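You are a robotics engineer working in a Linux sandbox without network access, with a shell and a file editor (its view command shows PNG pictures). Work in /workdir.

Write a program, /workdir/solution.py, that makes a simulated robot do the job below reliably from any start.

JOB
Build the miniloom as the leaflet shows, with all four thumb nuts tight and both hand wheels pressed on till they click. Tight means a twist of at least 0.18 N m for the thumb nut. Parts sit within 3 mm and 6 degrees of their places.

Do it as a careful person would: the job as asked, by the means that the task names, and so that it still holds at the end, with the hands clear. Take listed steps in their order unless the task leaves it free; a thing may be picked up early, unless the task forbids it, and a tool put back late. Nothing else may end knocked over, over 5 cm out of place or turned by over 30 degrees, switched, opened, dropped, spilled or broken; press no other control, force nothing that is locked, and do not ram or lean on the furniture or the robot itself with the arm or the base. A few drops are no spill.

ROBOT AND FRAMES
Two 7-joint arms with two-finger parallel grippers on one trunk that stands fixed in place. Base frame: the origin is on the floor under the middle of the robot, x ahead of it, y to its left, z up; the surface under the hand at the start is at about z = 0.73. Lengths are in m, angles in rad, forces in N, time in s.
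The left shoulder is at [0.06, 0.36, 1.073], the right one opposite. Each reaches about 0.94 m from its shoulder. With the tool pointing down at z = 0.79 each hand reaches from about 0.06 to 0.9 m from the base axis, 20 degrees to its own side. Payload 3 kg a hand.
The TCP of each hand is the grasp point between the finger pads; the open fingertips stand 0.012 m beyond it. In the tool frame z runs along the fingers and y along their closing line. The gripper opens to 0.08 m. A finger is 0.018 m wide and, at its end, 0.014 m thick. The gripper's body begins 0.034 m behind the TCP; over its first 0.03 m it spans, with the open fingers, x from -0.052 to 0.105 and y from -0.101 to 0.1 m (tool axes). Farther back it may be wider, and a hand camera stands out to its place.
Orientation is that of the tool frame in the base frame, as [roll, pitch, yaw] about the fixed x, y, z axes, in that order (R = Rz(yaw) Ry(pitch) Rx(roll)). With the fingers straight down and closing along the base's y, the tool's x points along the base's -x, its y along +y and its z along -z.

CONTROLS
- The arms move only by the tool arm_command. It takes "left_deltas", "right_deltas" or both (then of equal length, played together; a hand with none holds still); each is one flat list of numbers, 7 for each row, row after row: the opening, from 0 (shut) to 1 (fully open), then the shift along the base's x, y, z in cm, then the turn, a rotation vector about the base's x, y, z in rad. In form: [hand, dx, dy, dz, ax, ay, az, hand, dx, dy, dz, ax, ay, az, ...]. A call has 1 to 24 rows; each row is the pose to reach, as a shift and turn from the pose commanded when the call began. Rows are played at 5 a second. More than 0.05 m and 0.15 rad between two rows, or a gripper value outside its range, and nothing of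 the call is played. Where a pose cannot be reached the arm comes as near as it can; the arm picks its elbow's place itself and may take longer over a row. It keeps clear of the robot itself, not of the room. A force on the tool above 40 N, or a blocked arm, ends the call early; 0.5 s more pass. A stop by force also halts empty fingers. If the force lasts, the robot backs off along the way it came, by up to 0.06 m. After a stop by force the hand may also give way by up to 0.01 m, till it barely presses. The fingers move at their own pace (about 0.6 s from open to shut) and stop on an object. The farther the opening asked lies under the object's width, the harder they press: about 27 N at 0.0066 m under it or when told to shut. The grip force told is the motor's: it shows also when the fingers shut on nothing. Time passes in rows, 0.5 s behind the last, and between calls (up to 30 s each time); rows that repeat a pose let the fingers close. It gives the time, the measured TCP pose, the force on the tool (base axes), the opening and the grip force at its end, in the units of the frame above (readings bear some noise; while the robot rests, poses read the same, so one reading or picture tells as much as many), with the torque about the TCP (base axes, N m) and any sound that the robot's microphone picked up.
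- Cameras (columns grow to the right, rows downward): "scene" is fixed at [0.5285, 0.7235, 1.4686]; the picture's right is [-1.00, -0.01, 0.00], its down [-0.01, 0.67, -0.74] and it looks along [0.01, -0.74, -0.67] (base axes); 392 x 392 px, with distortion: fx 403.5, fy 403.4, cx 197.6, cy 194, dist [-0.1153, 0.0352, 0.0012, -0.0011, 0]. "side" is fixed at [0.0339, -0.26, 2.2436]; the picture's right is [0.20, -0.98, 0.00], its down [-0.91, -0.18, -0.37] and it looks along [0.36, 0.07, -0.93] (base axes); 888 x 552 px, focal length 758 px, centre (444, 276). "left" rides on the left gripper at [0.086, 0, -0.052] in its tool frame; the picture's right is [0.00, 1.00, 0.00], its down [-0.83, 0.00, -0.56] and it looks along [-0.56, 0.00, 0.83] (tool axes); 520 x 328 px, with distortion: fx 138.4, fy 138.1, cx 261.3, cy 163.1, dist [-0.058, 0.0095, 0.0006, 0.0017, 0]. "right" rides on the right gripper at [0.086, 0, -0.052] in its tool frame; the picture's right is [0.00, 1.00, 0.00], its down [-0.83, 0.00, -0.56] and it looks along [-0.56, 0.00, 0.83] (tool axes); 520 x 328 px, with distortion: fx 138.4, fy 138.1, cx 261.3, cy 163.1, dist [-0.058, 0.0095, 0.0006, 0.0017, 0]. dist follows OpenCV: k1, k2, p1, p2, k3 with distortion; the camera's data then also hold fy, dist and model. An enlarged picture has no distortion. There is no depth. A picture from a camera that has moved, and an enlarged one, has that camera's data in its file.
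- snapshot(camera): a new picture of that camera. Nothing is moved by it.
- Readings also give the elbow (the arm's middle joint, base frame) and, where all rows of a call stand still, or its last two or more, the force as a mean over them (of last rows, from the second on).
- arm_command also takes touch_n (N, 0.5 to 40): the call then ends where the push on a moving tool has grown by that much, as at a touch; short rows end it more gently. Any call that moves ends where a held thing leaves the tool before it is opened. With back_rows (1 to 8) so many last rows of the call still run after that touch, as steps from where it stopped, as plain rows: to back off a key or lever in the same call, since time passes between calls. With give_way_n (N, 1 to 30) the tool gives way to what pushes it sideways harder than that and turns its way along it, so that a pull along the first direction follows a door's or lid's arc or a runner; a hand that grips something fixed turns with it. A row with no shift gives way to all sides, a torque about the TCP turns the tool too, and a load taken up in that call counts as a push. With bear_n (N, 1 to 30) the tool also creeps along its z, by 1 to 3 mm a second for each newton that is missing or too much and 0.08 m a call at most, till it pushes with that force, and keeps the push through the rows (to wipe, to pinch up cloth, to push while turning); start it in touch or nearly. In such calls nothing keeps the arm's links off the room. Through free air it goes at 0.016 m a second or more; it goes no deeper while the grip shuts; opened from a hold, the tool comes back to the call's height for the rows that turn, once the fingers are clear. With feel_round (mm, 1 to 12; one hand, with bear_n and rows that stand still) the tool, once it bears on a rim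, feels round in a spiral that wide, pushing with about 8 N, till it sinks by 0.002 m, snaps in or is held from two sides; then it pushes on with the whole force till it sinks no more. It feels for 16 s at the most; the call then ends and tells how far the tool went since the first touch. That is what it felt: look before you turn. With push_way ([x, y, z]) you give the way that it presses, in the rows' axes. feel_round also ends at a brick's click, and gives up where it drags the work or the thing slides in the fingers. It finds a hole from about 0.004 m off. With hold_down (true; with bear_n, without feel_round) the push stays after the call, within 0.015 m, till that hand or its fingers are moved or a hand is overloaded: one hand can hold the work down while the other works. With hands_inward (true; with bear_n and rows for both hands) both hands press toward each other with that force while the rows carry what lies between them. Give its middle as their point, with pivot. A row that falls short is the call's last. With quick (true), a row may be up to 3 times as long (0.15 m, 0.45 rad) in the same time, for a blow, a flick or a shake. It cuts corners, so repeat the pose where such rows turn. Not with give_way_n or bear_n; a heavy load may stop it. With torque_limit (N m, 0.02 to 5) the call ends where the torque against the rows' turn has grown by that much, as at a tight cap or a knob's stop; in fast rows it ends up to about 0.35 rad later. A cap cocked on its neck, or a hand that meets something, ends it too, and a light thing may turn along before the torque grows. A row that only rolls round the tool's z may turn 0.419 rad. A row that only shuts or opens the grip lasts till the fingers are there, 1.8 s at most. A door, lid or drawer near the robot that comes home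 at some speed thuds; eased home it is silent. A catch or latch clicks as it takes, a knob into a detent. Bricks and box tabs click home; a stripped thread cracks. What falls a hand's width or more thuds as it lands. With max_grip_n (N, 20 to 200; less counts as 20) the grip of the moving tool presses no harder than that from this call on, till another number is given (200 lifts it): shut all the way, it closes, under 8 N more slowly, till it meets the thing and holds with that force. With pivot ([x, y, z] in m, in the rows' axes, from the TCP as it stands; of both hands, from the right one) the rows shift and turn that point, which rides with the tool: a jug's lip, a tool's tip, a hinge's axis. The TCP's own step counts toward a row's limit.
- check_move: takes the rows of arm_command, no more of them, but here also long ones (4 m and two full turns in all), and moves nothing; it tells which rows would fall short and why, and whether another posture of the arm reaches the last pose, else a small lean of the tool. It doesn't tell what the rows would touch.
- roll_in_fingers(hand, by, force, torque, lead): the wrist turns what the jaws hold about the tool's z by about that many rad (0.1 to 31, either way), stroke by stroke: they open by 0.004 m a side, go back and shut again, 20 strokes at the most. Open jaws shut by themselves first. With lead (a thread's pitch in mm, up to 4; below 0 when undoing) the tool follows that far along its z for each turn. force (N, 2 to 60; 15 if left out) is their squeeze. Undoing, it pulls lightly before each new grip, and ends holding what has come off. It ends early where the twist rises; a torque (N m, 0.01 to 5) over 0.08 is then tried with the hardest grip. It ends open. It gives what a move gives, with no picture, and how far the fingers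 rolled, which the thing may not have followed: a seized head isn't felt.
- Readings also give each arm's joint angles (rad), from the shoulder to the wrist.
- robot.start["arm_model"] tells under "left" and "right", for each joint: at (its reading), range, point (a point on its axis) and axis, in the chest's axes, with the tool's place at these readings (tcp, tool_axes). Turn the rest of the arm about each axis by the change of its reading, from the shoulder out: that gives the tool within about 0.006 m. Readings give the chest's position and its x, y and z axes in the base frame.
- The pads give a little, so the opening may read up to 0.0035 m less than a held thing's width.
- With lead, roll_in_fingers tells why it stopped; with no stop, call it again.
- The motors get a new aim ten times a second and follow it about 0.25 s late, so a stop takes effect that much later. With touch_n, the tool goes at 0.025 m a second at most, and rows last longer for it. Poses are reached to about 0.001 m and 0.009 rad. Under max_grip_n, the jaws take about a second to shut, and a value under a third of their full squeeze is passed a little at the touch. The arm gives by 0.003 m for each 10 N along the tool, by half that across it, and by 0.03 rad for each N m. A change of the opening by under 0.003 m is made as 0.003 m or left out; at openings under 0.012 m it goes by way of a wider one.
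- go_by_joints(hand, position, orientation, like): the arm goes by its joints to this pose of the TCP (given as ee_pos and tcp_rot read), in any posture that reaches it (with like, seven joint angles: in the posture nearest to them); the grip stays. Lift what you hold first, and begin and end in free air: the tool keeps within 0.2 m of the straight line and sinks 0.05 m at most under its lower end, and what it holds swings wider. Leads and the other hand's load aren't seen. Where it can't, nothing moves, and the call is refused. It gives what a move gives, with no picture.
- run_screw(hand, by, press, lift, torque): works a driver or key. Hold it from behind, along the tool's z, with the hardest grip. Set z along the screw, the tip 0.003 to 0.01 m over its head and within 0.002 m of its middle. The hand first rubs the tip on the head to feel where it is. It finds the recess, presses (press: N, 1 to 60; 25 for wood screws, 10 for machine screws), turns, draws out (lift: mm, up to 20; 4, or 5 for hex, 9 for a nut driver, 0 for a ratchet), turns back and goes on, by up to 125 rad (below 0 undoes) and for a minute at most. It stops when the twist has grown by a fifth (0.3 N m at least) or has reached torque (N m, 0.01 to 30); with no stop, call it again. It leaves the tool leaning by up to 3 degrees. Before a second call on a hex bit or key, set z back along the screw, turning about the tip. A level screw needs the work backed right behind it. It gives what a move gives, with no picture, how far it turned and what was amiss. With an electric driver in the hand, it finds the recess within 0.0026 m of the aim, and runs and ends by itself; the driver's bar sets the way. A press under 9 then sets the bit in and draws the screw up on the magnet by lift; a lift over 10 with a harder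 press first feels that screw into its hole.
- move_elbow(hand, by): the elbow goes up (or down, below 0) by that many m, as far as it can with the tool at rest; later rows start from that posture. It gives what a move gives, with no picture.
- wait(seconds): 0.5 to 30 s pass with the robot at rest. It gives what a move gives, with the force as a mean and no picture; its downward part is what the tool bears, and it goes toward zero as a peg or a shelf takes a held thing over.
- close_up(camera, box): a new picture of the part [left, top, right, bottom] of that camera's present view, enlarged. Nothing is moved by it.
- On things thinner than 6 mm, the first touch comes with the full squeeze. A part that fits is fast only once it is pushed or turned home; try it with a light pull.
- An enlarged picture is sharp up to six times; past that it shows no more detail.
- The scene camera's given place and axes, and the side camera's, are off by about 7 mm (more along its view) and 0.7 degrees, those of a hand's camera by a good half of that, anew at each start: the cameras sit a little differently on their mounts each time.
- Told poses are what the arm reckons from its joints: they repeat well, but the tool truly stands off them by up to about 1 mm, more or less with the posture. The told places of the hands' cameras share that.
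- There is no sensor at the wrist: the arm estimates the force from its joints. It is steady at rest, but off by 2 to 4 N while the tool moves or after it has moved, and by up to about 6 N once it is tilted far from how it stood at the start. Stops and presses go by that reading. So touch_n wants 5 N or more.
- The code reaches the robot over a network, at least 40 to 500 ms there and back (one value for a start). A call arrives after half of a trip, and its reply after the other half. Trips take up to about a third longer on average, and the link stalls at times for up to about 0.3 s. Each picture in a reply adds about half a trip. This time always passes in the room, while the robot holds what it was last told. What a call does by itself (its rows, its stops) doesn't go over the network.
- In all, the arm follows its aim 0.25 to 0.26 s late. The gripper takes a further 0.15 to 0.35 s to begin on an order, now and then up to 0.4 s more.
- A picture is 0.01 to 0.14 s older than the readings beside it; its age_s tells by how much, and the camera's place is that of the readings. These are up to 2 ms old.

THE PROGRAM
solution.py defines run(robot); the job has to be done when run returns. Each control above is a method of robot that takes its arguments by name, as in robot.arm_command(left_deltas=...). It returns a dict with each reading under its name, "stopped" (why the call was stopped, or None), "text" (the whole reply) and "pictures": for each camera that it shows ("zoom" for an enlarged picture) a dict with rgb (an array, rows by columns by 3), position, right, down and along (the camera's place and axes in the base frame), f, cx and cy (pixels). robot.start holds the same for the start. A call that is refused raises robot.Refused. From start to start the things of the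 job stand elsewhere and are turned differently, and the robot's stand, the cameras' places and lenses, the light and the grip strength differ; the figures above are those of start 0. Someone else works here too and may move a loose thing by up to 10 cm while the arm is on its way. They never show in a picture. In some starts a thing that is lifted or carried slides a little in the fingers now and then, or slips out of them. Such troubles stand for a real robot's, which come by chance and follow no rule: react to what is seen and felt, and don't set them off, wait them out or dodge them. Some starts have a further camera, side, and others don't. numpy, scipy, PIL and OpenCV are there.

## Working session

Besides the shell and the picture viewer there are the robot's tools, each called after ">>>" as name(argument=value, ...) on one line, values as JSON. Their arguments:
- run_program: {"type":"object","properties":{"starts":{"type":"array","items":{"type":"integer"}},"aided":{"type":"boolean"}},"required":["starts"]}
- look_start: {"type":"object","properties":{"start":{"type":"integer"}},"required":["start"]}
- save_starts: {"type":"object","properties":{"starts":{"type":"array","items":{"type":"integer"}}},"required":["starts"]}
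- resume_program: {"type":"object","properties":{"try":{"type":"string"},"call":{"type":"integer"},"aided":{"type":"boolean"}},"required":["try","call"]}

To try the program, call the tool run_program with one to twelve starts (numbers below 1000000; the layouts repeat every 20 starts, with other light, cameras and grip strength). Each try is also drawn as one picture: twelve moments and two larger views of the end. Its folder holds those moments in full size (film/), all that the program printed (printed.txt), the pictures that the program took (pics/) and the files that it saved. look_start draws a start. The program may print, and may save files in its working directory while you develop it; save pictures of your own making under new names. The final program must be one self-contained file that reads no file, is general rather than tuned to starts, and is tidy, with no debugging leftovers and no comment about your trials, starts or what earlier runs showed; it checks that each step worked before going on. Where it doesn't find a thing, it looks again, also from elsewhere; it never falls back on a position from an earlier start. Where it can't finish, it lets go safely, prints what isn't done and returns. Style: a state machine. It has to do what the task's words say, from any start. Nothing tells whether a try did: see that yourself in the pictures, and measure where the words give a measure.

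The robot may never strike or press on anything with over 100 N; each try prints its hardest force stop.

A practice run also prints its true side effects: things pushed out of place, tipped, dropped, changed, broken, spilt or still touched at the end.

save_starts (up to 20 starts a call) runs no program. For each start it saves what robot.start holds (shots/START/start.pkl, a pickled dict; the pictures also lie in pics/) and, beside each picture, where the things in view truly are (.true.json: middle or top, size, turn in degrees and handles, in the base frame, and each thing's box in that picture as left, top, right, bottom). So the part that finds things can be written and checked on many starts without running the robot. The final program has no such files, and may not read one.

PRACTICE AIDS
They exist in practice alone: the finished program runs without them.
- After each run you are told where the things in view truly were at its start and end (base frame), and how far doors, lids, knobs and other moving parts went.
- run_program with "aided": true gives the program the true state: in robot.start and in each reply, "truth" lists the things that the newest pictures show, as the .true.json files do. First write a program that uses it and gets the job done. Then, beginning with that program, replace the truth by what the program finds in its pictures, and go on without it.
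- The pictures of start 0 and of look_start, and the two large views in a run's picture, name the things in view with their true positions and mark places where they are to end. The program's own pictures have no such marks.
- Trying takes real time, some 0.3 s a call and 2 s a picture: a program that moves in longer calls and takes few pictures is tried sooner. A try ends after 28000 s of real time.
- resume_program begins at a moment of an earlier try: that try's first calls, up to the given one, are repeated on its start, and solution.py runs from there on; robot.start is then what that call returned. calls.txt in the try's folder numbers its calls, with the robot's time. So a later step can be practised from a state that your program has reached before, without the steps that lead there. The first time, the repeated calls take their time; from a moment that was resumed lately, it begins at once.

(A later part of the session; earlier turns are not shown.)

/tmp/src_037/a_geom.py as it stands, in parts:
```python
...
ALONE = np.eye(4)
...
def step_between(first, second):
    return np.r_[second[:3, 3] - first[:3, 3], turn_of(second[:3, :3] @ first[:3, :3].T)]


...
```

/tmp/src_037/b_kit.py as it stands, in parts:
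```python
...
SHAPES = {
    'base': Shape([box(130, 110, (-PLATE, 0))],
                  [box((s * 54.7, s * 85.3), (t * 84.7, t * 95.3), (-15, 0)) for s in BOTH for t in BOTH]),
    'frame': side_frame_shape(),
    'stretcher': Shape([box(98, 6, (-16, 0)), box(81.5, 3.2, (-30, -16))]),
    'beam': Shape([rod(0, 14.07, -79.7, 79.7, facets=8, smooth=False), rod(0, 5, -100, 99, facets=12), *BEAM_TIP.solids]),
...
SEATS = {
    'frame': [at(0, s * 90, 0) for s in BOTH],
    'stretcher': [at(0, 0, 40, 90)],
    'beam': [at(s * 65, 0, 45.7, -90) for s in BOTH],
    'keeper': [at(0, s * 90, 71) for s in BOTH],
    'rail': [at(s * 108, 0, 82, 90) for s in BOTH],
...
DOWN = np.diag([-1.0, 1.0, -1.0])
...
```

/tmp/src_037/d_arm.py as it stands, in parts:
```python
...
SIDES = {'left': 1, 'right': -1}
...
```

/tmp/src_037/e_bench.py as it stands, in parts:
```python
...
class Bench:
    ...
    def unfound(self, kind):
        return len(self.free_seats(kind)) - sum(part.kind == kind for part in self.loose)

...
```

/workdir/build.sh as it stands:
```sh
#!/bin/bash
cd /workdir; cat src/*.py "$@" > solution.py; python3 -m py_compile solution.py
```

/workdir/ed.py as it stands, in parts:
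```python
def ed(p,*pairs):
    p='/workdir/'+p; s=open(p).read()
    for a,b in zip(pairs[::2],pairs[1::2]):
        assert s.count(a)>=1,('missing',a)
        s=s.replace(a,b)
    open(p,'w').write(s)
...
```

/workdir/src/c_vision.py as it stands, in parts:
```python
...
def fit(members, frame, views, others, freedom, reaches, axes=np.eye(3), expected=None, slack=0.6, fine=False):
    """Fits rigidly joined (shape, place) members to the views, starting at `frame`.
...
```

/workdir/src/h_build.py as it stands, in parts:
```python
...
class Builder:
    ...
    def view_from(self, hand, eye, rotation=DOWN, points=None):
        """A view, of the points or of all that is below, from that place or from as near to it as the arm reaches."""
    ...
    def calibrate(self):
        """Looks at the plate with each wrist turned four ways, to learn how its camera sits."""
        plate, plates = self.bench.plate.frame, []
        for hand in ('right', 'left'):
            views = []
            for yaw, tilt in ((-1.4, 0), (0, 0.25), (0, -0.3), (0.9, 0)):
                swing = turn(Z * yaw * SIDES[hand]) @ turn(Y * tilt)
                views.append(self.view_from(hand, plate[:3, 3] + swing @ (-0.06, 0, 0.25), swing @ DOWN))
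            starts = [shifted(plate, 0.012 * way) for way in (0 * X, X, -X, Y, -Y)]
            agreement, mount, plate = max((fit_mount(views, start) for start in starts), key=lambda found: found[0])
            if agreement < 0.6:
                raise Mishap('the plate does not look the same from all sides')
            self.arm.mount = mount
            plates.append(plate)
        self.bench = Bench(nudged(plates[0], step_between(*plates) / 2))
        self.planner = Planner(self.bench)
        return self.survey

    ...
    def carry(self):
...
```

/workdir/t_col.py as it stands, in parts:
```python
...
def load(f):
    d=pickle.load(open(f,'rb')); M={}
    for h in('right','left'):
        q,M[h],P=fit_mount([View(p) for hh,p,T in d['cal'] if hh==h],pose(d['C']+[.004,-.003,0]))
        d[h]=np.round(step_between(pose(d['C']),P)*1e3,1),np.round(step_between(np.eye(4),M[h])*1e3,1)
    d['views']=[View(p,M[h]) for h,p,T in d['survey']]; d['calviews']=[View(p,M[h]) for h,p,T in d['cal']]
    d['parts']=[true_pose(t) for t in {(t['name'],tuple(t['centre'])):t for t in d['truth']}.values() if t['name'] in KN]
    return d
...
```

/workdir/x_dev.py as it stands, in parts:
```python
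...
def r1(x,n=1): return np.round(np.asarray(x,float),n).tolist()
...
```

```bash
cd /workdir && cat x_dev.py; sed -n 325,382p src/h_build.py; cat ed.py
```

```text
# ======== dev hooks
import pickle,time,zlib,base64
DEV={'calls':0,'n':0,'t':time.time(),'reply':{}}
def r1(x,n=1): return np.round(np.asarray(x,float),n).tolist()
class Spy:
    def __init__(s,r): s._r=r; s.start=r.start; s.Refused=r.Refused
    def __getattr__(s,n):
        def f(**k):
            DEV['calls']+=1; r=getattr(s._r,n)(**k)
            if n in('close_up','snapshot'): DEV['meta']={a:b for a,b in list(r['pictures'].values())[-1].items() if a!='rgb'}; DEV['meta']['truth']=r.get('truth')
            if 'time_s' in r: DEV['reply']=r
            if r.get('stopped'): log('   stop:',r['stopped'][:110])
            if 'feel_round' in k: log('   feel:',' | '.join(l for l in r['text'].split('\n') if not l.startswith(('left','right_','time_s','chest','right joints')))[:400])
            if r.get('stopped') and DEV['B'].held is not None: log('      at',r1((np.array(r[DEV['B'].arm.hand+'_ee_pos'])-DEV['B'].goal()[:3,3])*1e3))
            if 'out of reach' in r['text']: log('   reach:',[l for l in r['text'].split('\n') if 'out of reach' in l][0][:250])
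            if n=='check_move' and 'fall short' in r['text']: log('   check:',r['text'][:260])
            for l in r['text'].split('\n'):
                if any(w in l for w in ('sound','click','thud','crack','hear')): log('   heard:',l[:200])
            return r
        return f
LOG=open('log.txt','w')
def log(*a): print(*a,file=LOG,flush=True)
def draw(name,views,bodies,others=()):
    ims=[]
    for v in views:
        s=min(780/v.rgb.shape[1],492/v.rgb.shape[0]); im=cv2.resize(v.rgb[...,::-1].astype(np.uint8),None,fx=s,fy=s,interpolation=cv2.INTER_CUBIC)
        bl=v.blockers; v.blockers=bl[:2]; bs=bl[2:]+bodies
        for i,(sh,T) in enumerate(bs):
            e=Edges(v,sh,T,[b for k,b in enumerate(bs) if k!=i]+list(others))
            for p,o in zip(v.project(carry(T,sh.points[e.index]))[0],e.outline): cv2.circle(im,tuple(int(x) for x in ((p+.5)*s-.5)*16),14,((255,0,255) if i==0 else (255,0,0)) if o else (255,255,0),-1,cv2.LINE_AA,4)
        v.blockers=bl; c=np.zeros((492,780,3),np.uint8); c[:im.shape[0],:im.shape[1]]=im[:492,:780]; ims.append(c)
    cv2.imwrite(f"o{DEV['calls']:03d}_{name}.jpg",np.hstack(ims))
_locate,_fit_held,_fit_loom,_step=Scene.locate,fit_held,fit_loom,Builder.step
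def locate(S,kind,frame,spread):
    x=_locate(S,kind,frame,spread)
    if DEV['state'] in('inspect','check'):
        log('   locate',kind,r1([x.sure,x.fit.quality,x.support],2),r1(step_between(frame,x.frame)*1e3)); draw(kind,S.views[:2],[(SHAPES[kind],x.frame)],S.known)
    return x
Scene.locate=locate; _bo=Scene.best_of
def bo(S,kind,frames,upright):
    x=_bo(S,kind,frames,upright)
    if x and x.sure>.4 and DEV['B'].job:
        log('   cand',kind,upright,r1([x.sure,x.fit.quality,x.support],2),r1(x.frame[:3,3]*1e3,0),r1(x.frame[2,:3],2))
        if x.sure>LIKELY: draw('found_'+kind,S.nearest(x.frame[:3,3])[:2],[(SHAPES[kind],x.frame)],S.known)
    return x
Scene.best_of=bo
def fit_held(part,held,tool,views,others):
    F=_fit_held(part,held,tool,views,others); log('   held',r1([F.quality,F.weakest],2),F.count,r1(step_between(held,F.frame)*1e3)); return F
def fit_loom(bench,views,spread,plate):
    F=_fit_loom(bench,views,spread,plate); log('   loom',r1([F.quality,F.weakest],2),F.count,r1(step_between(bench.origin,F.frame)*1e3))
    draw('loom',views[-2:],[(bench.plate.shape,F.frame)]+[(p.shape,F.frame@p.seat) for p in bench.fitted]); return F
class Pk(pickle.Pickler):
    def persistent_id(s,o):
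        if isinstance(o,Spy): return ('robot',)
        if isinstance(o,type) and globals().get(o.__name__) is o and o.__name__!='Rotation': return ('class',o.__name__)
        if isinstance(o,Shape) and o in SHAPES.values(): return ('shape',next(k for k,v in SHAPES.items() if v is o))
        if isinstance(o,np.ndarray) and o.size>20000: return ('zeros',o.shape)
def unpk(f,robot):
    class U(pickle.Unpickler):
        def persistent_load(s,p): return robot if p[0]=='robot' else globals()[p[1]] if p[0]=='class' else SHAPES[p[1]] if p[0]=='shape' else np.zeros(p[1],np.float32)
    return U(f).load()
def dstep(B,state):
    n=state.__name__; DEV['B']=B; DEV['state']=n; j=B.job; x=''
    if j:
        for st in (j.source,j.target,(j.sequel or j).target): st.__dict__.pop('crowd',None)
    with open(f"s{DEV['calls']:03d}.pkl",'wb') as f: Pk(f).dump((B,n))
    if n=='approach':
        g=j.grasp.tool; x=f"== {j.hand} {j.kind} mid {inverse(g)[0,3]*1e3:.0f} pitch {np.degrees(np.arcsin(g[2,0])):.0f} cost {j.cost:.1f} from {r1((j.part.centre-B.bench.origin[:3,3])*1e3,0)} to {r1((j.target.frame[:3,3]-B.bench.origin[:3,3])*1e3,0)} {'HANDOVER' if j.sequel else 'ASIDE' if j.target.seat is None else ''}"
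    elif B.held is not None and n not in('lift','carry','recover','withdraw'): x=f"short {B.shortfall():.1f} err {r1(step_between(B.goal(B.shortfall()),B.arm.pose)*1e3)} F {r1(B.arm.force)} w {B.arm.width*1e3:.1f}"
    if n in('screw','regrip','release') and j.kind=='nut': x+=f" h {B.height:.1f} proofs {B.proofs} roll {B.arm.roll:.1f} gf {DEV['reply'][B.arm.hand+'_gripper_force']}"
    if n in('inspect','insert','thread','recover') and hasattr(B.arm,'joints'): x+=f" q {r1(B.arm.joints)}"
    log(f"{DEV['calls']} t{DEV['reply'].get('time_s',0):.0f} r{time.time()-DEV['t']:.0f} {n}",x)
    if STOP(B,n): return None
    def guarded():
        try: return state()
        except MISRECKONINGS:
            import traceback; log('   CRASH',traceback.format_exc()); print('CRASH'); raise
    guarded.__name__=n
    out=_step(B,state if n=='finish' else guarded)
    if n in('survey','search'): log('   MISSING',[k for k in SEATS if B.bench.unfound(k)],len(B.leads))
    return out
Builder.step=dstep
_look=Arm.look
def look(a,*p,**k):
    v=_look(a,*p,**k)
    with open('looks.pkl','ab') as f: pickle.dump((DEV['calls'],DEV['meta'],a.mount,a.pose,a.width),f)
    return v
Arm.look=look
def STOP(B,n): return False
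RESUME=None
def EXP(B,n): return getattr(B,n)
def run(robot):
    robot=Spy(robot)
    if RESUME is None: return Builder(robot).run()
    import io
    B,n=unpk(io.BytesIO(zlib.decompress(base64.b64decode(RESUME[1]))),robot); DEV['calls']=RESUME[0]; DEV['B']=B
    state=EXP(B,n)
    while state: state=B.step(state)
def st(B,tag='',a=None):
    r=DEV['reply']; a=a or B.arm; print(tag,f"t{r['time_s']:.0f} r{time.time()-DEV['t']:.0f} short {B.shortfall():.1f} err {r1(step_between(B.goal(B.shortfall()),B.arm.pose)*1e3)} F {r1(a.force)} T {r[a.hand+'_wrist_torque']} w {a.width*1e3:.1f}")
def txt(): t=DEV['reply']['text']; print('  >>',' | '.join(l for l in t.split('\n') if not l.startswith(('left_','right_','time_s','chest','Waits')))[:700])
            if part.kind == kind not in FASTENED and part.upright and part.off(bench.plate.frame @ seat @ twist) < 2:
                bench.seat(part, seat @ twist)
                return self.plan
        for part in bench.loose:
            if part.kind == kind == 'beam' and part not in self.examined:
                self.examined.append(part)
                return self.examine_beam
        self.views, self.setbacks = [], 0
        self.job = self.planner.next_transfer(kind) if any(part.kind == kind for part in bench.loose) else None
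        if self.job is None and self.mishaps < MOST_MISHAPS:
            for part in [part for part in bench.loose if part.kind == kind]:
                self.lose(part)
            self.planner.barred, self.mishaps = [], self.mishaps + 5
            return self.plan
        return self.approach if self.job else self.finish

    def approach(self):
        """Goes over the part if the arm can follow the whole transfer; if not from here, perhaps from nearer by."""
        job = self.job
        arm = self.take_arm(job.hand)
        pick, place = (site.frame @ job.grasp.tool for site in (job.source, job.target))
        nearer = pose((0.45, 0.6 * pick[1, 3], TABLE_Z + 0.24), pick[:3, :3])
        for last in (False, True):
            there = self.route(arm, arm.pose, shifted(pick, 0.07 * way_in(pick)))
            onward = self.route(arm, pick, place, inverse(job.grasp.tool))
            reached = there and arm.can_follow(there + [pick])
            if reached and onward and arm.can_follow(there + onward):
                job.part.frame, arm.opening = job.source.frame, min(job.source.opening(job.grasp), FULL_OPENING)
                self.taken_at = pick
                self.follow(arm, there, 0.045)
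                return self.inspect
            way = None if last else self.route(arm, arm.pose, nearer)
            if way and arm.can_follow(way):
                self.follow(arm, way, 0.045)
        self.planner.bar(job.hand, place if reached else pick)
        return self.plan

    def inspect(self):
        """Finds the part anew from right over it, and sees whether its neighbours are still in their places."""
        job, arm, part = self.job, self.arm, self.job.part
        views = [arm.look(WIDE)] + ([] if job.kind in LONG_GRIPS else [arm.look(arm.window(part.corners))])
        bare = self.scene(views[:1], *self.bench.loose)
        gone = [other for other in self.bench.loose if other is not part and bare.support(other.kind, other.frame) < -0.5
                and all(length(other.centre - place) > 0.01 for place in self.doubted)]
        self.doubted += [other.centre for other in gone]
        scene = self.scene(views, part)
        sighting = scene.locate(part.kind, part.frame, 5)
        if sighting.fit.count > 15 and sighting.sure < 0.45:
            gone.append(part)
        for other in gone:
            self.lose(other)
        found = sighting.frame if sighting.fit.count > 15 else part.frame
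        spins = part.kind == 'nut' or part.kind == 'wheel' and not part.upright
        turned = scene.right_way_round(part.kind, sighting).frame if spins and not gone else found
        if turned[2, :3] @ found[2, :3] < -0.9 and np.abs(found[2, :3]).max() > 0.99:
            part.frame = turned
            return self.plan
        part.frame = pose(found[:3, 3], part.frame[:3, :3]) if spins else found
def ed(p,*pairs):
    p='/workdir/'+p; s=open(p).read()
    for a,b in zip(pairs[::2],pairs[1::2]):
        assert s.count(a)>=1,('missing',a)
        s=s.replace(a,b)
    open(p,'w').write(s)
def sub(p,start,end,new):
    p='/workdir/'+p; s=open(p).read(); i=s.index(start); j=s.index(end,i+1) if end else len(s)
    open(p,'w').write(s[:i]+new+s[j:])
```

```bash
cd /workdir && cat src/g_find.py src/e_bench.py
```

```text
# ---------------------------------------------------------------- finding things

SURE, LIKELY, DOUBTFUL = 0.75, 0.62, 0.4
FAINT_EDGES = 0.09


def redness(view, points):
    """The red tint at the points (the table has none), and whether the view takes them in."""
    pixels, inside = view.project(points)
    return sample(view.tint[..., 0], pixels.reshape(len(points), -1, 2)).reshape(inside.shape), inside


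def find_leaflet(views, origin):
    """The leaflet behind the plate, by the outline of its foot against the table."""
    def band(inset):
        foot = [(inset, y, 0) for y in np.linspace(-190, 190, 12)]
        return np.array(foot + [(0.42 * z, s * (210 - inset), z) for s in BOTH for z in range(15, 90, 15)]) * MM

    places = np.mgrid[0.16:0.27:0.005, -0.2:0.2:0.007, 0:1].reshape(3, -1).T + origin[:3, 3] - PLATE * MM * Z
    rated = []
    for yaw in range(-9, 10):
        score = 0
        for view, sign in itertools.product(views, BOTH):
            red, inside = redness(view, places[:, None] + carry(at(0, 0, 0, yaw), band(6 * sign)))
            score = score + sign * (np.sign(red - 0.13) * inside).sum(1)
        rated.append((score.max(), pose(places[score.argmax()]) @ at(0, 0, 0, yaw)))
    return Body('leaflet', max(rated, key=lambda pair: pair[0])[1])


def density(tint, kind):
    """How usual the tints are for a kind of thing. All but the table may glare."""
    def hump(name):
        centre, spread = np.float32(COLOURS.get(name, COLOURS['other']))
        return (1 + (((tint - centre) / spread) ** 2).sum(-1) / 4) ** -3.5 / spread.prod()

    return hump('table') if kind == 'table' else hump(kind.split()[-1]) + 0.03 * hump('glare')


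class Backdrop:
    """What a view shows of the known bodies: for each pixel their height, and how usual its colour is for them."""

    def __init__(self, view, bodies):
        self.view = view
        self.height, self.usual = np.zeros(view.rgb.shape[:2], np.float32), density(view.tint, 'other')
        for shape, frame in view.blockers:
            self.height = np.maximum(self.height, view.heights(shape, frame))
        for body in bodies:
            self.add(body)

    def add(self, body):
        heights = self.view.heights(*body)
        nearer = heights > self.height
        self.height[nearer], self.usual[nearer] = heights[nearer], density(self.view.tint[nearer], body.kind)

    def evidence(self, kind, pixels=...):
        """From -1 to 1: how much better the pixels' colours suit a part of this kind than what is known."""
        own = density(self.view.tint[pixels], kind)
        usual = self.usual[pixels] + 0.15 * density(self.view.tint[pixels], 'other')
        return (own - usual) / (own + usual)


class Volume:
    """The evidence for a kind of part in a grid of cells over the table, and a search for the poses that suit it."""

    CELL = 2.5 * MM

    def __init__(self, kind, backdrops, low, high, upright):
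        self.shape, self.corner, self.upright = SHAPES[kind], np.r_[low, TABLE_Z - 2 * self.CELL], upright
        height = np.ptp(self.shape.corners[:, 2]) if upright else 0.17
        size = np.int32(np.r_[np.subtract(high, low), height + 6 * self.CELL] / self.CELL)
        total, count = np.zeros((2, *size[::-1]), np.float32)
        for backdrop in backdrops:
            view, evidence = backdrop.view, backdrop.evidence(kind)
            layers = np.dstack([np.minimum(evidence, 2 * evidence), 2 - backdrop.height])
            lens = np.vstack([np.c_[np.diag(view.focal), view.centre], Z]) @ view.camera[:3, :3].T
            for level in range(size[2]):
                origin = self.corner + level * self.CELL * Z
                seen = cv2.warpPerspective(layers, lens @ np.c_[self.CELL * X, self.CELL * Y, origin - view.eye],
                                           size[:2].tolist(), flags=cv2.WARP_INVERSE_MAP | cv2.INTER_NEAREST)
                shown = 2 - seen[..., 1] < origin[2]
                total[level] += seen[..., 0] * shown
                count[level] += shown
        self.cells = np.where(count > 0, np.maximum(total / (count + 0.3), -1), np.float32(-0.5)).T
        self.random = np.random.default_rng(0)
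        margin = 7 * MM
        points = self.random.uniform(self.shape.corners.min(0) - margin, self.shape.corners.max(0) + margin, (3000, 3))
        depth = self.shape.distance(points)
        self.inside, self.shell = points[depth < 0][:100], points[(depth > 3 * MM) & (depth < margin)][:100]

    def index(self, points):
        cells = np.clip(np.round((points - self.corner) / self.CELL), 0, np.subtract(self.cells.shape, 1))
        return tuple(np.moveaxis(cells.astype(int), -1, 0))

    def points_from(self, evidence):
        return self.corner + self.CELL * np.argwhere(self.cells >= evidence)

    def score(self, rotations, places):
        inside, shell = (self.cells[self.index(points @ rotations.swapaxes(1, 2) + places[:, None])].mean(1)
                         for points in (self.inside, self.shell))
        return inside - 0.5 * shell

    def climb(self, likely):
        """Random poses on the likely points, the best of them improved step by step: (score, pose), best first."""
        random, upright = self.random, self.upright
        draws, kept = (4000, 60) if upright else (10000, 150)
        lies = Rotation.create_group('O').as_matrix()[random.integers(24, size=draws)]
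        rotations = turn(np.outer(random.uniform(0, 2 * np.pi, draws), Z))
        if not upright:
            rotations = turn(random.normal(0, 0.5, (draws, 3)) * random.random((draws, 1))) @ rotations @ lies
        places = random.choice(likely, draws) - (rotations @ random.choice(self.inside, draws)[..., None])[..., 0]
        if upright:
            places[:, 2] = TABLE_Z - self.shape.corners[:, 2].min()
        scores = self.score(rotations, places)
        best = np.argsort(-scores)[:kept]
        scores, rotations, places = scores[best], rotations[best], places[best]
        middle, spread = self.inside.mean(0), self.inside.var(0)
        for stride in np.geomspace(6, 0.7, 60 if upright else 200) * MM:
            shifts, turns = random.normal(0, stride, (2, kept, 3)) * (random.random((2, kept, 3)) < 0.6)
            if upright:
                shifts[:, 2] = turns[:, :2] = 0
            turned = rotations @ turn(0.7 * turns / np.sqrt(spread.sum() - spread))
            moved = places + shifts + (rotations - turned) @ middle
            tried = self.score(turned, moved)
            better = tried > scores
            scores[better], rotations[better], places[better] = tried[better], turned[better], moved[better]
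        return [(scores[i], pose(places[i], rotations[i])) for i in np.argsort(-scores)]

    def candidates(self):
        """A few unlike poses at the likeliest place, which is then struck out."""
        likely = self.points_from(min(0.5 * self.cells.max(), self.cells.max()))
        climbed, frames = self.climb(likely), []
        if not self.upright:
            nearest = np.argsort(self.shape.distance(carry(inverse(climbed[0][1]), likely)))[:20 * len(self.shape.skin)]
            climbed = sorted(climbed + self.climb(likely[nearest]), key=lambda pair: -pair[0])
        middle = carry(climbed[0][1], self.inside.mean(0))
        for score, frame in climbed:
            near = length(carry(frame, self.inside.mean(0)) - middle) < 0.03
            if score > max(climbed[0][0] - 0.3, 0.3) and near and all(
                    np.abs(frame[:3, 2] - other[:3, 2]).max() > 0.3 or abs(frame[:3, 0] @ other[:3, 0]) < 0.95
                    or length(frame[:3, 3] - other[:3, 3]) > 7 * MM for other in frames):
                frames.append(frame)
        likely = self.points_from(0.01)
        self.cells[self.index(likely[self.shape.distance(carry(inverse(climbed[0][1]), likely)) < 6 * MM])] = 0
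        return frames[:4 if self.upright else 12]


class Sighting:
    """A part's pose as the pictures give it, and how sure that is (about 0 to 1)."""

    def __init__(self, found, support, allowance):
        self.frame, self.fit, self.support = found.frame, found, support
        self.sure = 0.5 * found.quality + 0.25 * found.weakest + 0.25 * support + allowance


class Scene:
    """Some views, and the bodies in them that are already known."""

    def __init__(self, views, table, known):
        self.views, self.known = views, list(known)
        self.backdrops = [Backdrop(view, [table] + self.known) for view in views]

    def add(self, body):
        self.known.append(body)
        for backdrop in self.backdrops:
            backdrop.add(body)

    def nearest(self, point):
        return sorted(self.views, key=lambda view: length(view.eye - point) - view.project(point)[1])[:4]

    def support(self, kind, frame):
        """The mean evidence of the pixels that a part would take up."""
        views = self.nearest(frame[:3, 3])
        evidence = np.concatenate([backdrop.evidence(kind, backdrop.view.heights(SHAPES[kind], frame) > backdrop.height)
                                   for backdrop in self.backdrops if backdrop.view in views])
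        return evidence.sum() / (len(evidence) + 100)

    def locate(self, kind, frame, spread):
        """Fits a part near `frame`, within `spread` mm. If it lies level, or is seen from one side only,
        just its place and turn on the table are fitted."""
        planar = np.abs(frame[2, :3]).max() > 0.9999 or len(self.views) < 3
        axes = np.eye(3) if planar else frame[:3, :3]
        reach = np.ptp(carry(frame, SHAPES[kind].corners) @ axes, axis=0) / 2
        swing = np.degrees(1.5 * spread * MM / np.sqrt(reach @ reach - reach ** 2))
        freedom = np.r_[spread, spread, spread, swing] * ((1, 1, 0.1, 1e-3, 1e-3, 1) if planar else 1)
        found = fit([(SHAPES[kind], ALONE)], frame, self.nearest(frame[:3, 3]), self.known, freedom,
                    np.geomspace(0.8 * spread, 1.5, 5 if planar else 8), axes, slack=0.6 if len(self.views) < 3 else 1.2)
        collar_up = kind == 'nut' and found.frame[2, 2] < -0.9
        return Sighting(found, self.support(kind, found.frame), FAINT_EDGES * collar_up)

    def at_rest(self, kind, frame, spread):
        """A sighting near `frame`, laid flat if it nearly is. It is the less sure the more it floats or sinks in."""
        sighting = self.locate(kind, frame, spread)
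        flat = settled(kind, sighting.frame)
        if length(flat[2] - sighting.frame[2]) > 0.03 or abs(flat[2, 3] - sighting.frame[2, 3]) > MM:
            sighting = self.locate(kind, flat, 3)
        sighting.frame = settled(kind, sighting.frame)
        skin = Body(kind, sighting.frame).skin
        gaps = [max(body.shape.distance(carry(inverse(body.frame), skin)).min(), 0) for body in self.known]
        sighting.sure -= np.clip(0.05 * (abs(min(gaps + [skin[:, 2].min() - TABLE_Z])) / MM - 1.5), 0, 0.3)
        return sighting

    def tip_shows(self, frame):
        """The evidence for bright metal, and for its outline, where a beam in this pose has its long tip."""
        outline = fit([(BEAM_TIP, ALONE)], frame, self.nearest(frame[:3, 3]),
                      self.known + [(SHAPES['beam'], frame @ at(0, 0, 0, 180))], (1, 1, 0.5, 0.1, 0.1, 0.1), (1.5, 1))
        points, evidence = carry(frame, np.outer([103, 105, 107], X * MM)), []
        for backdrop in self.backdrops:
            pixels, inside = backdrop.view.project(points)
            if backdrop.view in self.nearest(frame[:3, 3]) and inside.all():
                pixels = tuple(np.int32(np.round(pixels)).T[::-1])
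                if (backdrop.height[pixels] < points[:, 2]).all():
                    evidence.append(backdrop.evidence('rail', pixels).mean())
        return outline.quality + 0.5 * np.median(evidence or 0)

    def right_way_round(self, kind, sighting):
        """The sighting, or a surer one with the part turned over where it lies."""
        frame, shape = sighting.frame, SHAPES[kind]
        if kind == 'beam':
            return self.at_rest(kind, max((frame, frame @ at(0, 0, 0, 180)), key=self.tip_shows), 4)
        if on_peg(kind, frame):
            return sighting if frame[1, 0] < 0 else self.at_rest(kind, frame @ at(4, 0, 0, 180), 4)
        middle, rivals = pose(shape.skin.mean(0)), []
        for rotation in (X / 2,) if kind in ('keeper', 'rail') else (X, Y, Z):
            turned = frame @ middle @ pose(rotation=turn(np.pi * rotation)) @ inverse(middle)
            rise = carry(frame, shape.corners)[:, 2].min() - carry(turned, shape.corners)[:, 2].min()
            rivals.append(self.at_rest(kind, shifted(turned, rise * Z), 5))
        rival = max(rivals, key=lambda other: other.sure)
        return rival if rival.sure > sighting.sure + 0.015 else sighting

    def best_of(self, kind, frames, upright):
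        """The surest sighting from any of these poses that does not run into a known body, or None."""
        sightings = [self.at_rest(kind, frame, 7) for frame in frames]
        best = max((sighting for sighting in sightings if not overlaps(Body(kind, sighting.frame), self.known)),
                   key=lambda sighting: sighting.sure, default=None)
        return self.right_way_round(kind, best) if best and (kind in ('beam', 'wheel') or not upright) else best


def find_parts(bench, views, low, high, guesses, upright):
    """Adds to the bench the missing parts that the views show at the guessed poses or within the bounds,
    the large and the clear ones first. Returns the places that are worth a closer look."""
    scene, leads = Scene(views, bench.table, bench.bodies()), {}
    low, high = np.maximum(low, bench.low - 0.03), np.minimum(high, bench.high + 0.06)

    def tries(kind):
        yield from ([frame] for other, frame in guesses if other == kind)
        volume = Volume(kind, scene.backdrops, low, high, upright)
        yield from (volume.candidates() for _ in range(bench.unfound(kind) + 3))

    for bar, kind in itertools.product((SURE, LIKELY), sorted(SEATS, key=lambda kind: -len(SHAPES[kind].skin))):
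        for frames in tries(kind) if bench.unfound(kind) else ():
            sighting = scene.best_of(kind, frames, upright)
            if sighting and sighting.sure > bar:
                bench.loose.append(Body(kind, sighting.frame))
                scene.add(bench.loose[-1])
                if not bench.unfound(kind):
                    break
            elif sighting and bar == LIKELY and sighting.sure > leads.get(kind, (DOUBTFUL,))[0]:
                leads[kind] = sighting.sure, sighting.frame[:3, 3]
    return [place for kind, (_, place) in leads.items() if bench.unfound(kind)]


def settled(kind, frame):
    """The most nearly upright of the poses that look alike; one that all but lies flat is laid flat."""
    alike = {'keeper': 180, 'rail': 180, 'beam': 45, 'wheel': 1}.get(kind, 360)
    frame = max((frame @ pose(rotation=turn(X * np.radians(roll))) for roll in range(0, 360, alike)),
                key=lambda rolled: rolled[2, 2])
    middle = pose(SHAPES[kind].skin.mean(0))
    face = np.argmax(np.abs(frame[2, :3]))
    tilt = Rotation.align_vectors([Z], [frame[:3, face] * np.sign(frame[2, face])])[0].as_rotvec()
    flat = nudged(frame @ middle, np.r_[0, 0, 0, tilt]) @ inverse(middle)
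    corners = carry(flat, SHAPES[kind].corners)
    gap = corners[:, 2].min() - TABLE_Z
    if gap < 1.5 * MM and (length(tilt) < 0.3 or kind == 'beam'):
        return shifted(flat, -gap * Z)
    return flat if length(corners - carry(frame, SHAPES[kind].corners)).max() < 2 * MM else frame


def fit_loom(bench, views, spread, plate):
    """Fits the plate together with the parts that sit firmly on it, from several starts if the first fits badly."""
    firm = [part for part in bench.fitted if part.kind in ('frame', 'keeper', 'block')]
    members = [(bench.plate.shape, ALONE)] + [(part.shape, part.seat) for part in firm]
    others = [body for body in bench.bodies(bench.plate, *firm) if length(body.centre - bench.plate.centre) < 0.22]

    def attempt(shift):
        start = shifted(plate, shift * MM)
        return fit(members, start, views, others, (spread, spread, 1, 0.2, 0.2, spread / 3),
                   np.geomspace(spread, 1, 6), expected=levelled(start))

    best = attempt(0 * X)
    if best.merit < 1.2:
        rival = max((attempt(far * way) for far in (6, -6, 13, -13) for way in (X, Y)), key=lambda found: found.merit)
        best = rival if rival.merit > best.merit + 0.15 else best
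    return best


def find_base(view, known):
    """The base plate as one view gives it, or None."""
    scene = Scene([view], Body('table', pose((0.47, 0.1, TABLE_Z))), known)
    frames = Volume('base', scene.backdrops, (0.2, -0.45), (0.9, 0.4), True).candidates()
    sighting = max((scene.locate('base', start, 20) for frame in frames for start in (frame, pose(frame[:3, 3]))),
                   key=lambda found: found.sure, default=None)
    if sighting is None or sighting.support < 0.4:
        return None
    return levelled(sighting.frame if sighting.frame[0, 0] > 0 else sighting.frame @ at(0, 0, 0, 180))


def levelled(plate):
    return pose((*plate[:2, 3], TABLE_Z + PLATE * MM), turn(Z * np.arctan2(plate[1, 0], plate[0, 0])))


def fit_held(part, held, tool, views, others):
    """Fits a part in the fingers; `held` is its pose in the tool's frame as last known. If that no longer matches,
    the ways it can slide between the pads are tried. A long part's slide also shows in how wide it looks."""
    def attempt(grip, slide, freedom, reaches, fine=False):
        start = grip @ pose(np.array([slide[0], 0, slide[1]]) * MM, turn(Y * np.radians(slide[2])))
        return fit([(part.shape, held)], start, views, others, freedom, reaches, tool[:3, :3], fine=fine)

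    def depth_change(found):
        return abs((found.frame - kept.frame)[:3, 3] @ unit(views[0].eye - tool[:3, 3])) / MM

    best = kept = attempt(tool, (0, 0, 0), (1.5, 0.7, 1, 0.3, 1, 0.4), (2.5, 2, 1.5, 1, 1))
    while best.merit < 1.5:
        slid = max((attempt(best.frame, slide, (4, 0.5, 3, 0.2, 4, 0.3), (4, 3, 2, 1.5, 1))
                    for slide in itertools.product((0, -6, 6), (0, -5, 7), (0, -5, 5, -11, 11))),
                   key=lambda found: found.merit - 0.02 * depth_change(found))
        if slid.merit < best.merit + 0.1:
            break
        best = slid
    doubt = length(step_between(kept.frame, best.frame)[3:]) + 0.05 * depth_change(best)
    best = best if best.merit > kept.merit + 0.1 + min(doubt, 0.35) else kept
    if part.kind in LONG_GRIPS:
        if kept.weakest < 0.35:
            slid = max((attempt(tool, (*far * held[:3:2, 0], 0), (4, 0.7, 2, 0.2, 2, 0.3), (4, 3, 2, 1.5, 1))
                        for far in range(-100, 101, 4)), key=lambda found: found.merit)
            best = slid if slid.merit > max(best.merit - 0.1, 1.45) else best
        best = attempt(best.frame, (0, 0, 0), (3, 0.7, 3, 0.3, 4, 0.4), (1.5, 1, 1, 0.7, 0.7), True)
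        change = step_between(ALONE, inverse(kept.frame) @ best.frame)
        best = best if (np.abs(change[::2]) > (1.5 * MM, 3 * MM, 0.025)).any() else kept
    best.frame = inverse(tool) @ best.frame @ held
    return best


# ---------------------------------------------------------------- what stands where

class Body:
    """A thing of a known kind at a known pose. It unpacks as (shape, frame)."""

    def __init__(self, kind, frame, seat=None):
        self.kind, self.shape, self.frame, self.seat = kind, SHAPES[kind], frame, seat

    def __iter__(self):
        return iter((self.shape, self.frame))

    @property
    def centre(self):
        return self.frame[:3, 3]

    @property
    def upright(self):
        return self.frame[2, 2] > 0.998

    @property
    def corners(self):
        return carry(self.frame, self.shape.corners)

    @property
    def skin(self):
        return carry(self.frame, self.shape.skin)

    def off(self, frame):
        """How many mm its ends lie from where they would in that pose."""
        ends = self.shape.corners * X
        return length(carry(frame, ends) - carry(self.frame, ends)).max() / MM


def overlaps(body, others):
    points = body.skin[::3]
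    return any(length(other.centre - body.centre) < 5 * MM or length(other.centre - body.centre) < 0.45
               and other.shape.holds(carry(inverse(other.frame), points), 3.5 * MM).any() for other in others)


class Bench:
    """All that is known of the table: the plate, what stays put, and the loose and the fitted parts."""

    def __init__(self, plate):
        self.plate = Body('base', plate)
        self.origin = pose(plate[:3, 3])
        self.fixed = [Body(kind, self.origin @ place) for kind, place in RESTS + SURROUNDINGS]
        self.rests = [(kind, self.origin @ place) for kind, place in RESTING]
        self.loose, self.fitted = [], []
        self.table = Body('table', self.origin @ at(0, 0, -PLATE))
        self.low, self.high = self.table.corners.min(0)[:2], self.table.corners.max(0)[:2]

    def bodies(self, *without):
        return [body for body in [self.plate] + self.fixed + self.fitted + self.loose if body not in without]

    def move_plate(self, frame):
        self.plate.frame = frame
        for part in self.fitted:
            part.frame = frame @ part.seat

    def seat(self, part, seat):
        part.seat = seat
        self.loose.remove(part)
        self.fitted.append(part)
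        self.move_plate(levelled(self.plate.frame))

    def free_seats(self, kind):
        taken = [part.seat[:3, 3] for part in self.fitted if part.kind == kind]
        return [seat for seat in SEATS[kind] if all(length(seat[:3, 3] - place) > 0.03 for place in taken)]

    def next_kind(self):
        return next((kind for kind in SEATS if self.free_seats(kind)), None)

    def unfound(self, kind):
        return len(self.free_seats(kind)) - sum(part.kind == kind for part in self.loose)

    def when_due(self, kind):
        """The bodies that can't be moved aside when it is this kind's turn."""
        earlier = itertools.takewhile(lambda other: other != kind, SEATS)
        return [self.plate] + self.fixed + self.fitted + [
            Body(other, self.plate.frame @ seat) for other in earlier for seat in self.free_seats(other)]

    def over_plate(self, point):
        return (np.abs(carry(inverse(self.plate.frame), point)[:2]) < (0.13, 0.11)).all()


class Relief:
    """A height map of some bodies, for finding free ground and the height to travel at."""

    CELL = 5 * MM
    CORNER, SIZE = np.array([-0.1, -1.2]), (300, 480)

    def __init__(self, bodies):
        points = np.vstack([body.skin for body in bodies])
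        heights = np.full(self.SIZE, TABLE_Z)
        np.maximum.at(heights, self.cells(points), points[:, 2])
        self.heights = ndimage.grey_closing(heights, 4)
        self.padded = np.maximum(ndimage.maximum_filter(heights, 9), TABLE_Z + 0.045)

    def cells(self, points):
        cells = np.clip(np.round((points[..., :2] - self.CORNER) / self.CELL), 0, np.subtract(self.SIZE, 1))
        return cells[..., 0].astype(int), cells[..., 1].astype(int)

    def room(self, floor):
        """For each cell: how far the ground round it is level at that height."""
        return ndimage.distance_transform_edt(np.abs(self.heights - floor) < 2.5 * MM) * self.CELL

    def route(self, hand, start, goal, load=()):
        """The corners of a way up, across and down that clears everything, or None.
        `load` holds the points of what the hand carries, in the tool's frame."""
        points = np.vstack([PALM.skin, fingers(30).skin, fingers(80).skin, *load])
        routes = []
        for pulls in itertools.product((0, 0.5, 1), repeat=2):
            turns = [shifted(end, X * pull * (np.clip(end[0, 3], 0.45, 0.5) - end[0, 3]))
                     for end, pull in zip((start, goal), pulls)]
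            flat = [start] + [corner for corner, pull in zip(turns, pulls) if pull] + [goal]
            height = max(self.height_for(step, points) for step in [start] + through(hand, flat, 0.025))
            corners = [eased(hand, shifted(corner, Z * max(height - corner[2, 3], 0))) for corner in flat]
            least = min(reach_margin(hand, start), reach_margin(hand, goal), 0) - 0.003
            if all(reach_margin(hand, step) > least for step in through(hand, corners, 0.025)[1:]):
                routes.append((height + 0.01 * sum(pulls), corners + [goal]))
                if height < TABLE_Z + 0.25:
                    break
        return min(routes, key=lambda route: route[0])[1] if routes else None

    def height_for(self, tool, points):
        points = carry(tool, points)
        return tool[2, 3] + (self.padded[self.cells(points)] - points[:, 2]).max() + 0.025
```

```bash
cd /workdir && python3 - <<'E'
from ed import *
ed('src/h_build.py',
'''"""Looks at the plate with each wrist turned four ways, to learn how its camera sits."""''',
'''"""Looks at the plate with each wrist turned four ways and from two sides, to learn how its camera sits."""''',
'''swing @ (-0.06, 0, 0.25), swing @ DOWN))
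            starts''',
'''swing @ (-0.06, 0, 0.25), swing @ DOWN))
            for side in (-0.12, 0.16):
                eye = plate[:3, 3] + (-0.08, side * SIDES[hand], 0.28)
                views.append(self.view_from(hand, eye, points=carry(plate, 1.15 * SHAPES['base'].corners)))
            starts''')
E
cat > x_calt.py <<'E'

_fm=fit_mount
CAL=[]
def fit_mount(views,plate):
    r=_fm(views,plate); CAL.append((r,[fit([(SHAPES['base'],ALONE)],r[2],[v],(),[1]*6,()).quality for v in views]))
    if len(CAL)%5==0:
        r0,q=max(CAL[-5:],key=lambda c:c[0][0]); old=_fm(views[:4],r0[2])
        print('cal',r1(q,2),'plate',r1(r0[2][:2,3]*1e3),'yaw',r1(r0[2][1,0]*1e3),'old yaw',r1(old[2][1,0]*1e3),'mount',r1(step_between(np.eye(4),r0[1])*1e3))
    return r
def STOP(B,n):
    if n=='plan':
        print('missing',[k for k in SEATS if B.bench.unfound(k)],len(B.leads))
        print('truth',[(t.get('name'),t.get('middle'),t.get('turn')) for t in B.robot.start['truth'] if 'base' in str(t.get('name'))])
    return n=='plan'
E
./build.sh x_dev.py x_calt.py; python3 -c "
import json;d=json.load(open('shots/338/pics/000_scene.true.json'));print(str(d)[:600])"
```

```text
{'time_s': 0.0, 'things': [{'name': 'side frame', 'centre': [0.68, 0.145, 0.79], 'size': [0.016, 0.25, 0.114], 'yaw': -90.0, 'tilt': 0, 'foot_top_z': [0.733, 0.847], 'box': [162, 195, 248, 256]}, {'name': 'keeper strip', 'centre': [0.707, 0.204, 0.735], 'size': [0.016, 0.25, 0.01], 'yaw': -92.0, 'tilt': 0, 'foot_top_z': [0.73, 0.74], 'box': [165, 233, 249, 280]}, {'name': 'cross rail', 'centre': [0.718, 0.11, 0.736], 'size': [0.21, 0.024, 0.012], 'yaw': -179.0, 'tilt': 0, 'foot_top_z': [0.73, 0.742], 'box': [153, 212, 216, 254]}, {'name': 'loom beam', 'centre': [0.617, 0.261, 0.743], 'size': [
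```

```bash
cd /workdir && sed -i "s/t.get('middle'),t.get('turn')/t.get('centre'),t.get('yaw')/" x_calt.py && ./build.sh x_dev.py x_calt.py
```

```text
(no output)
```

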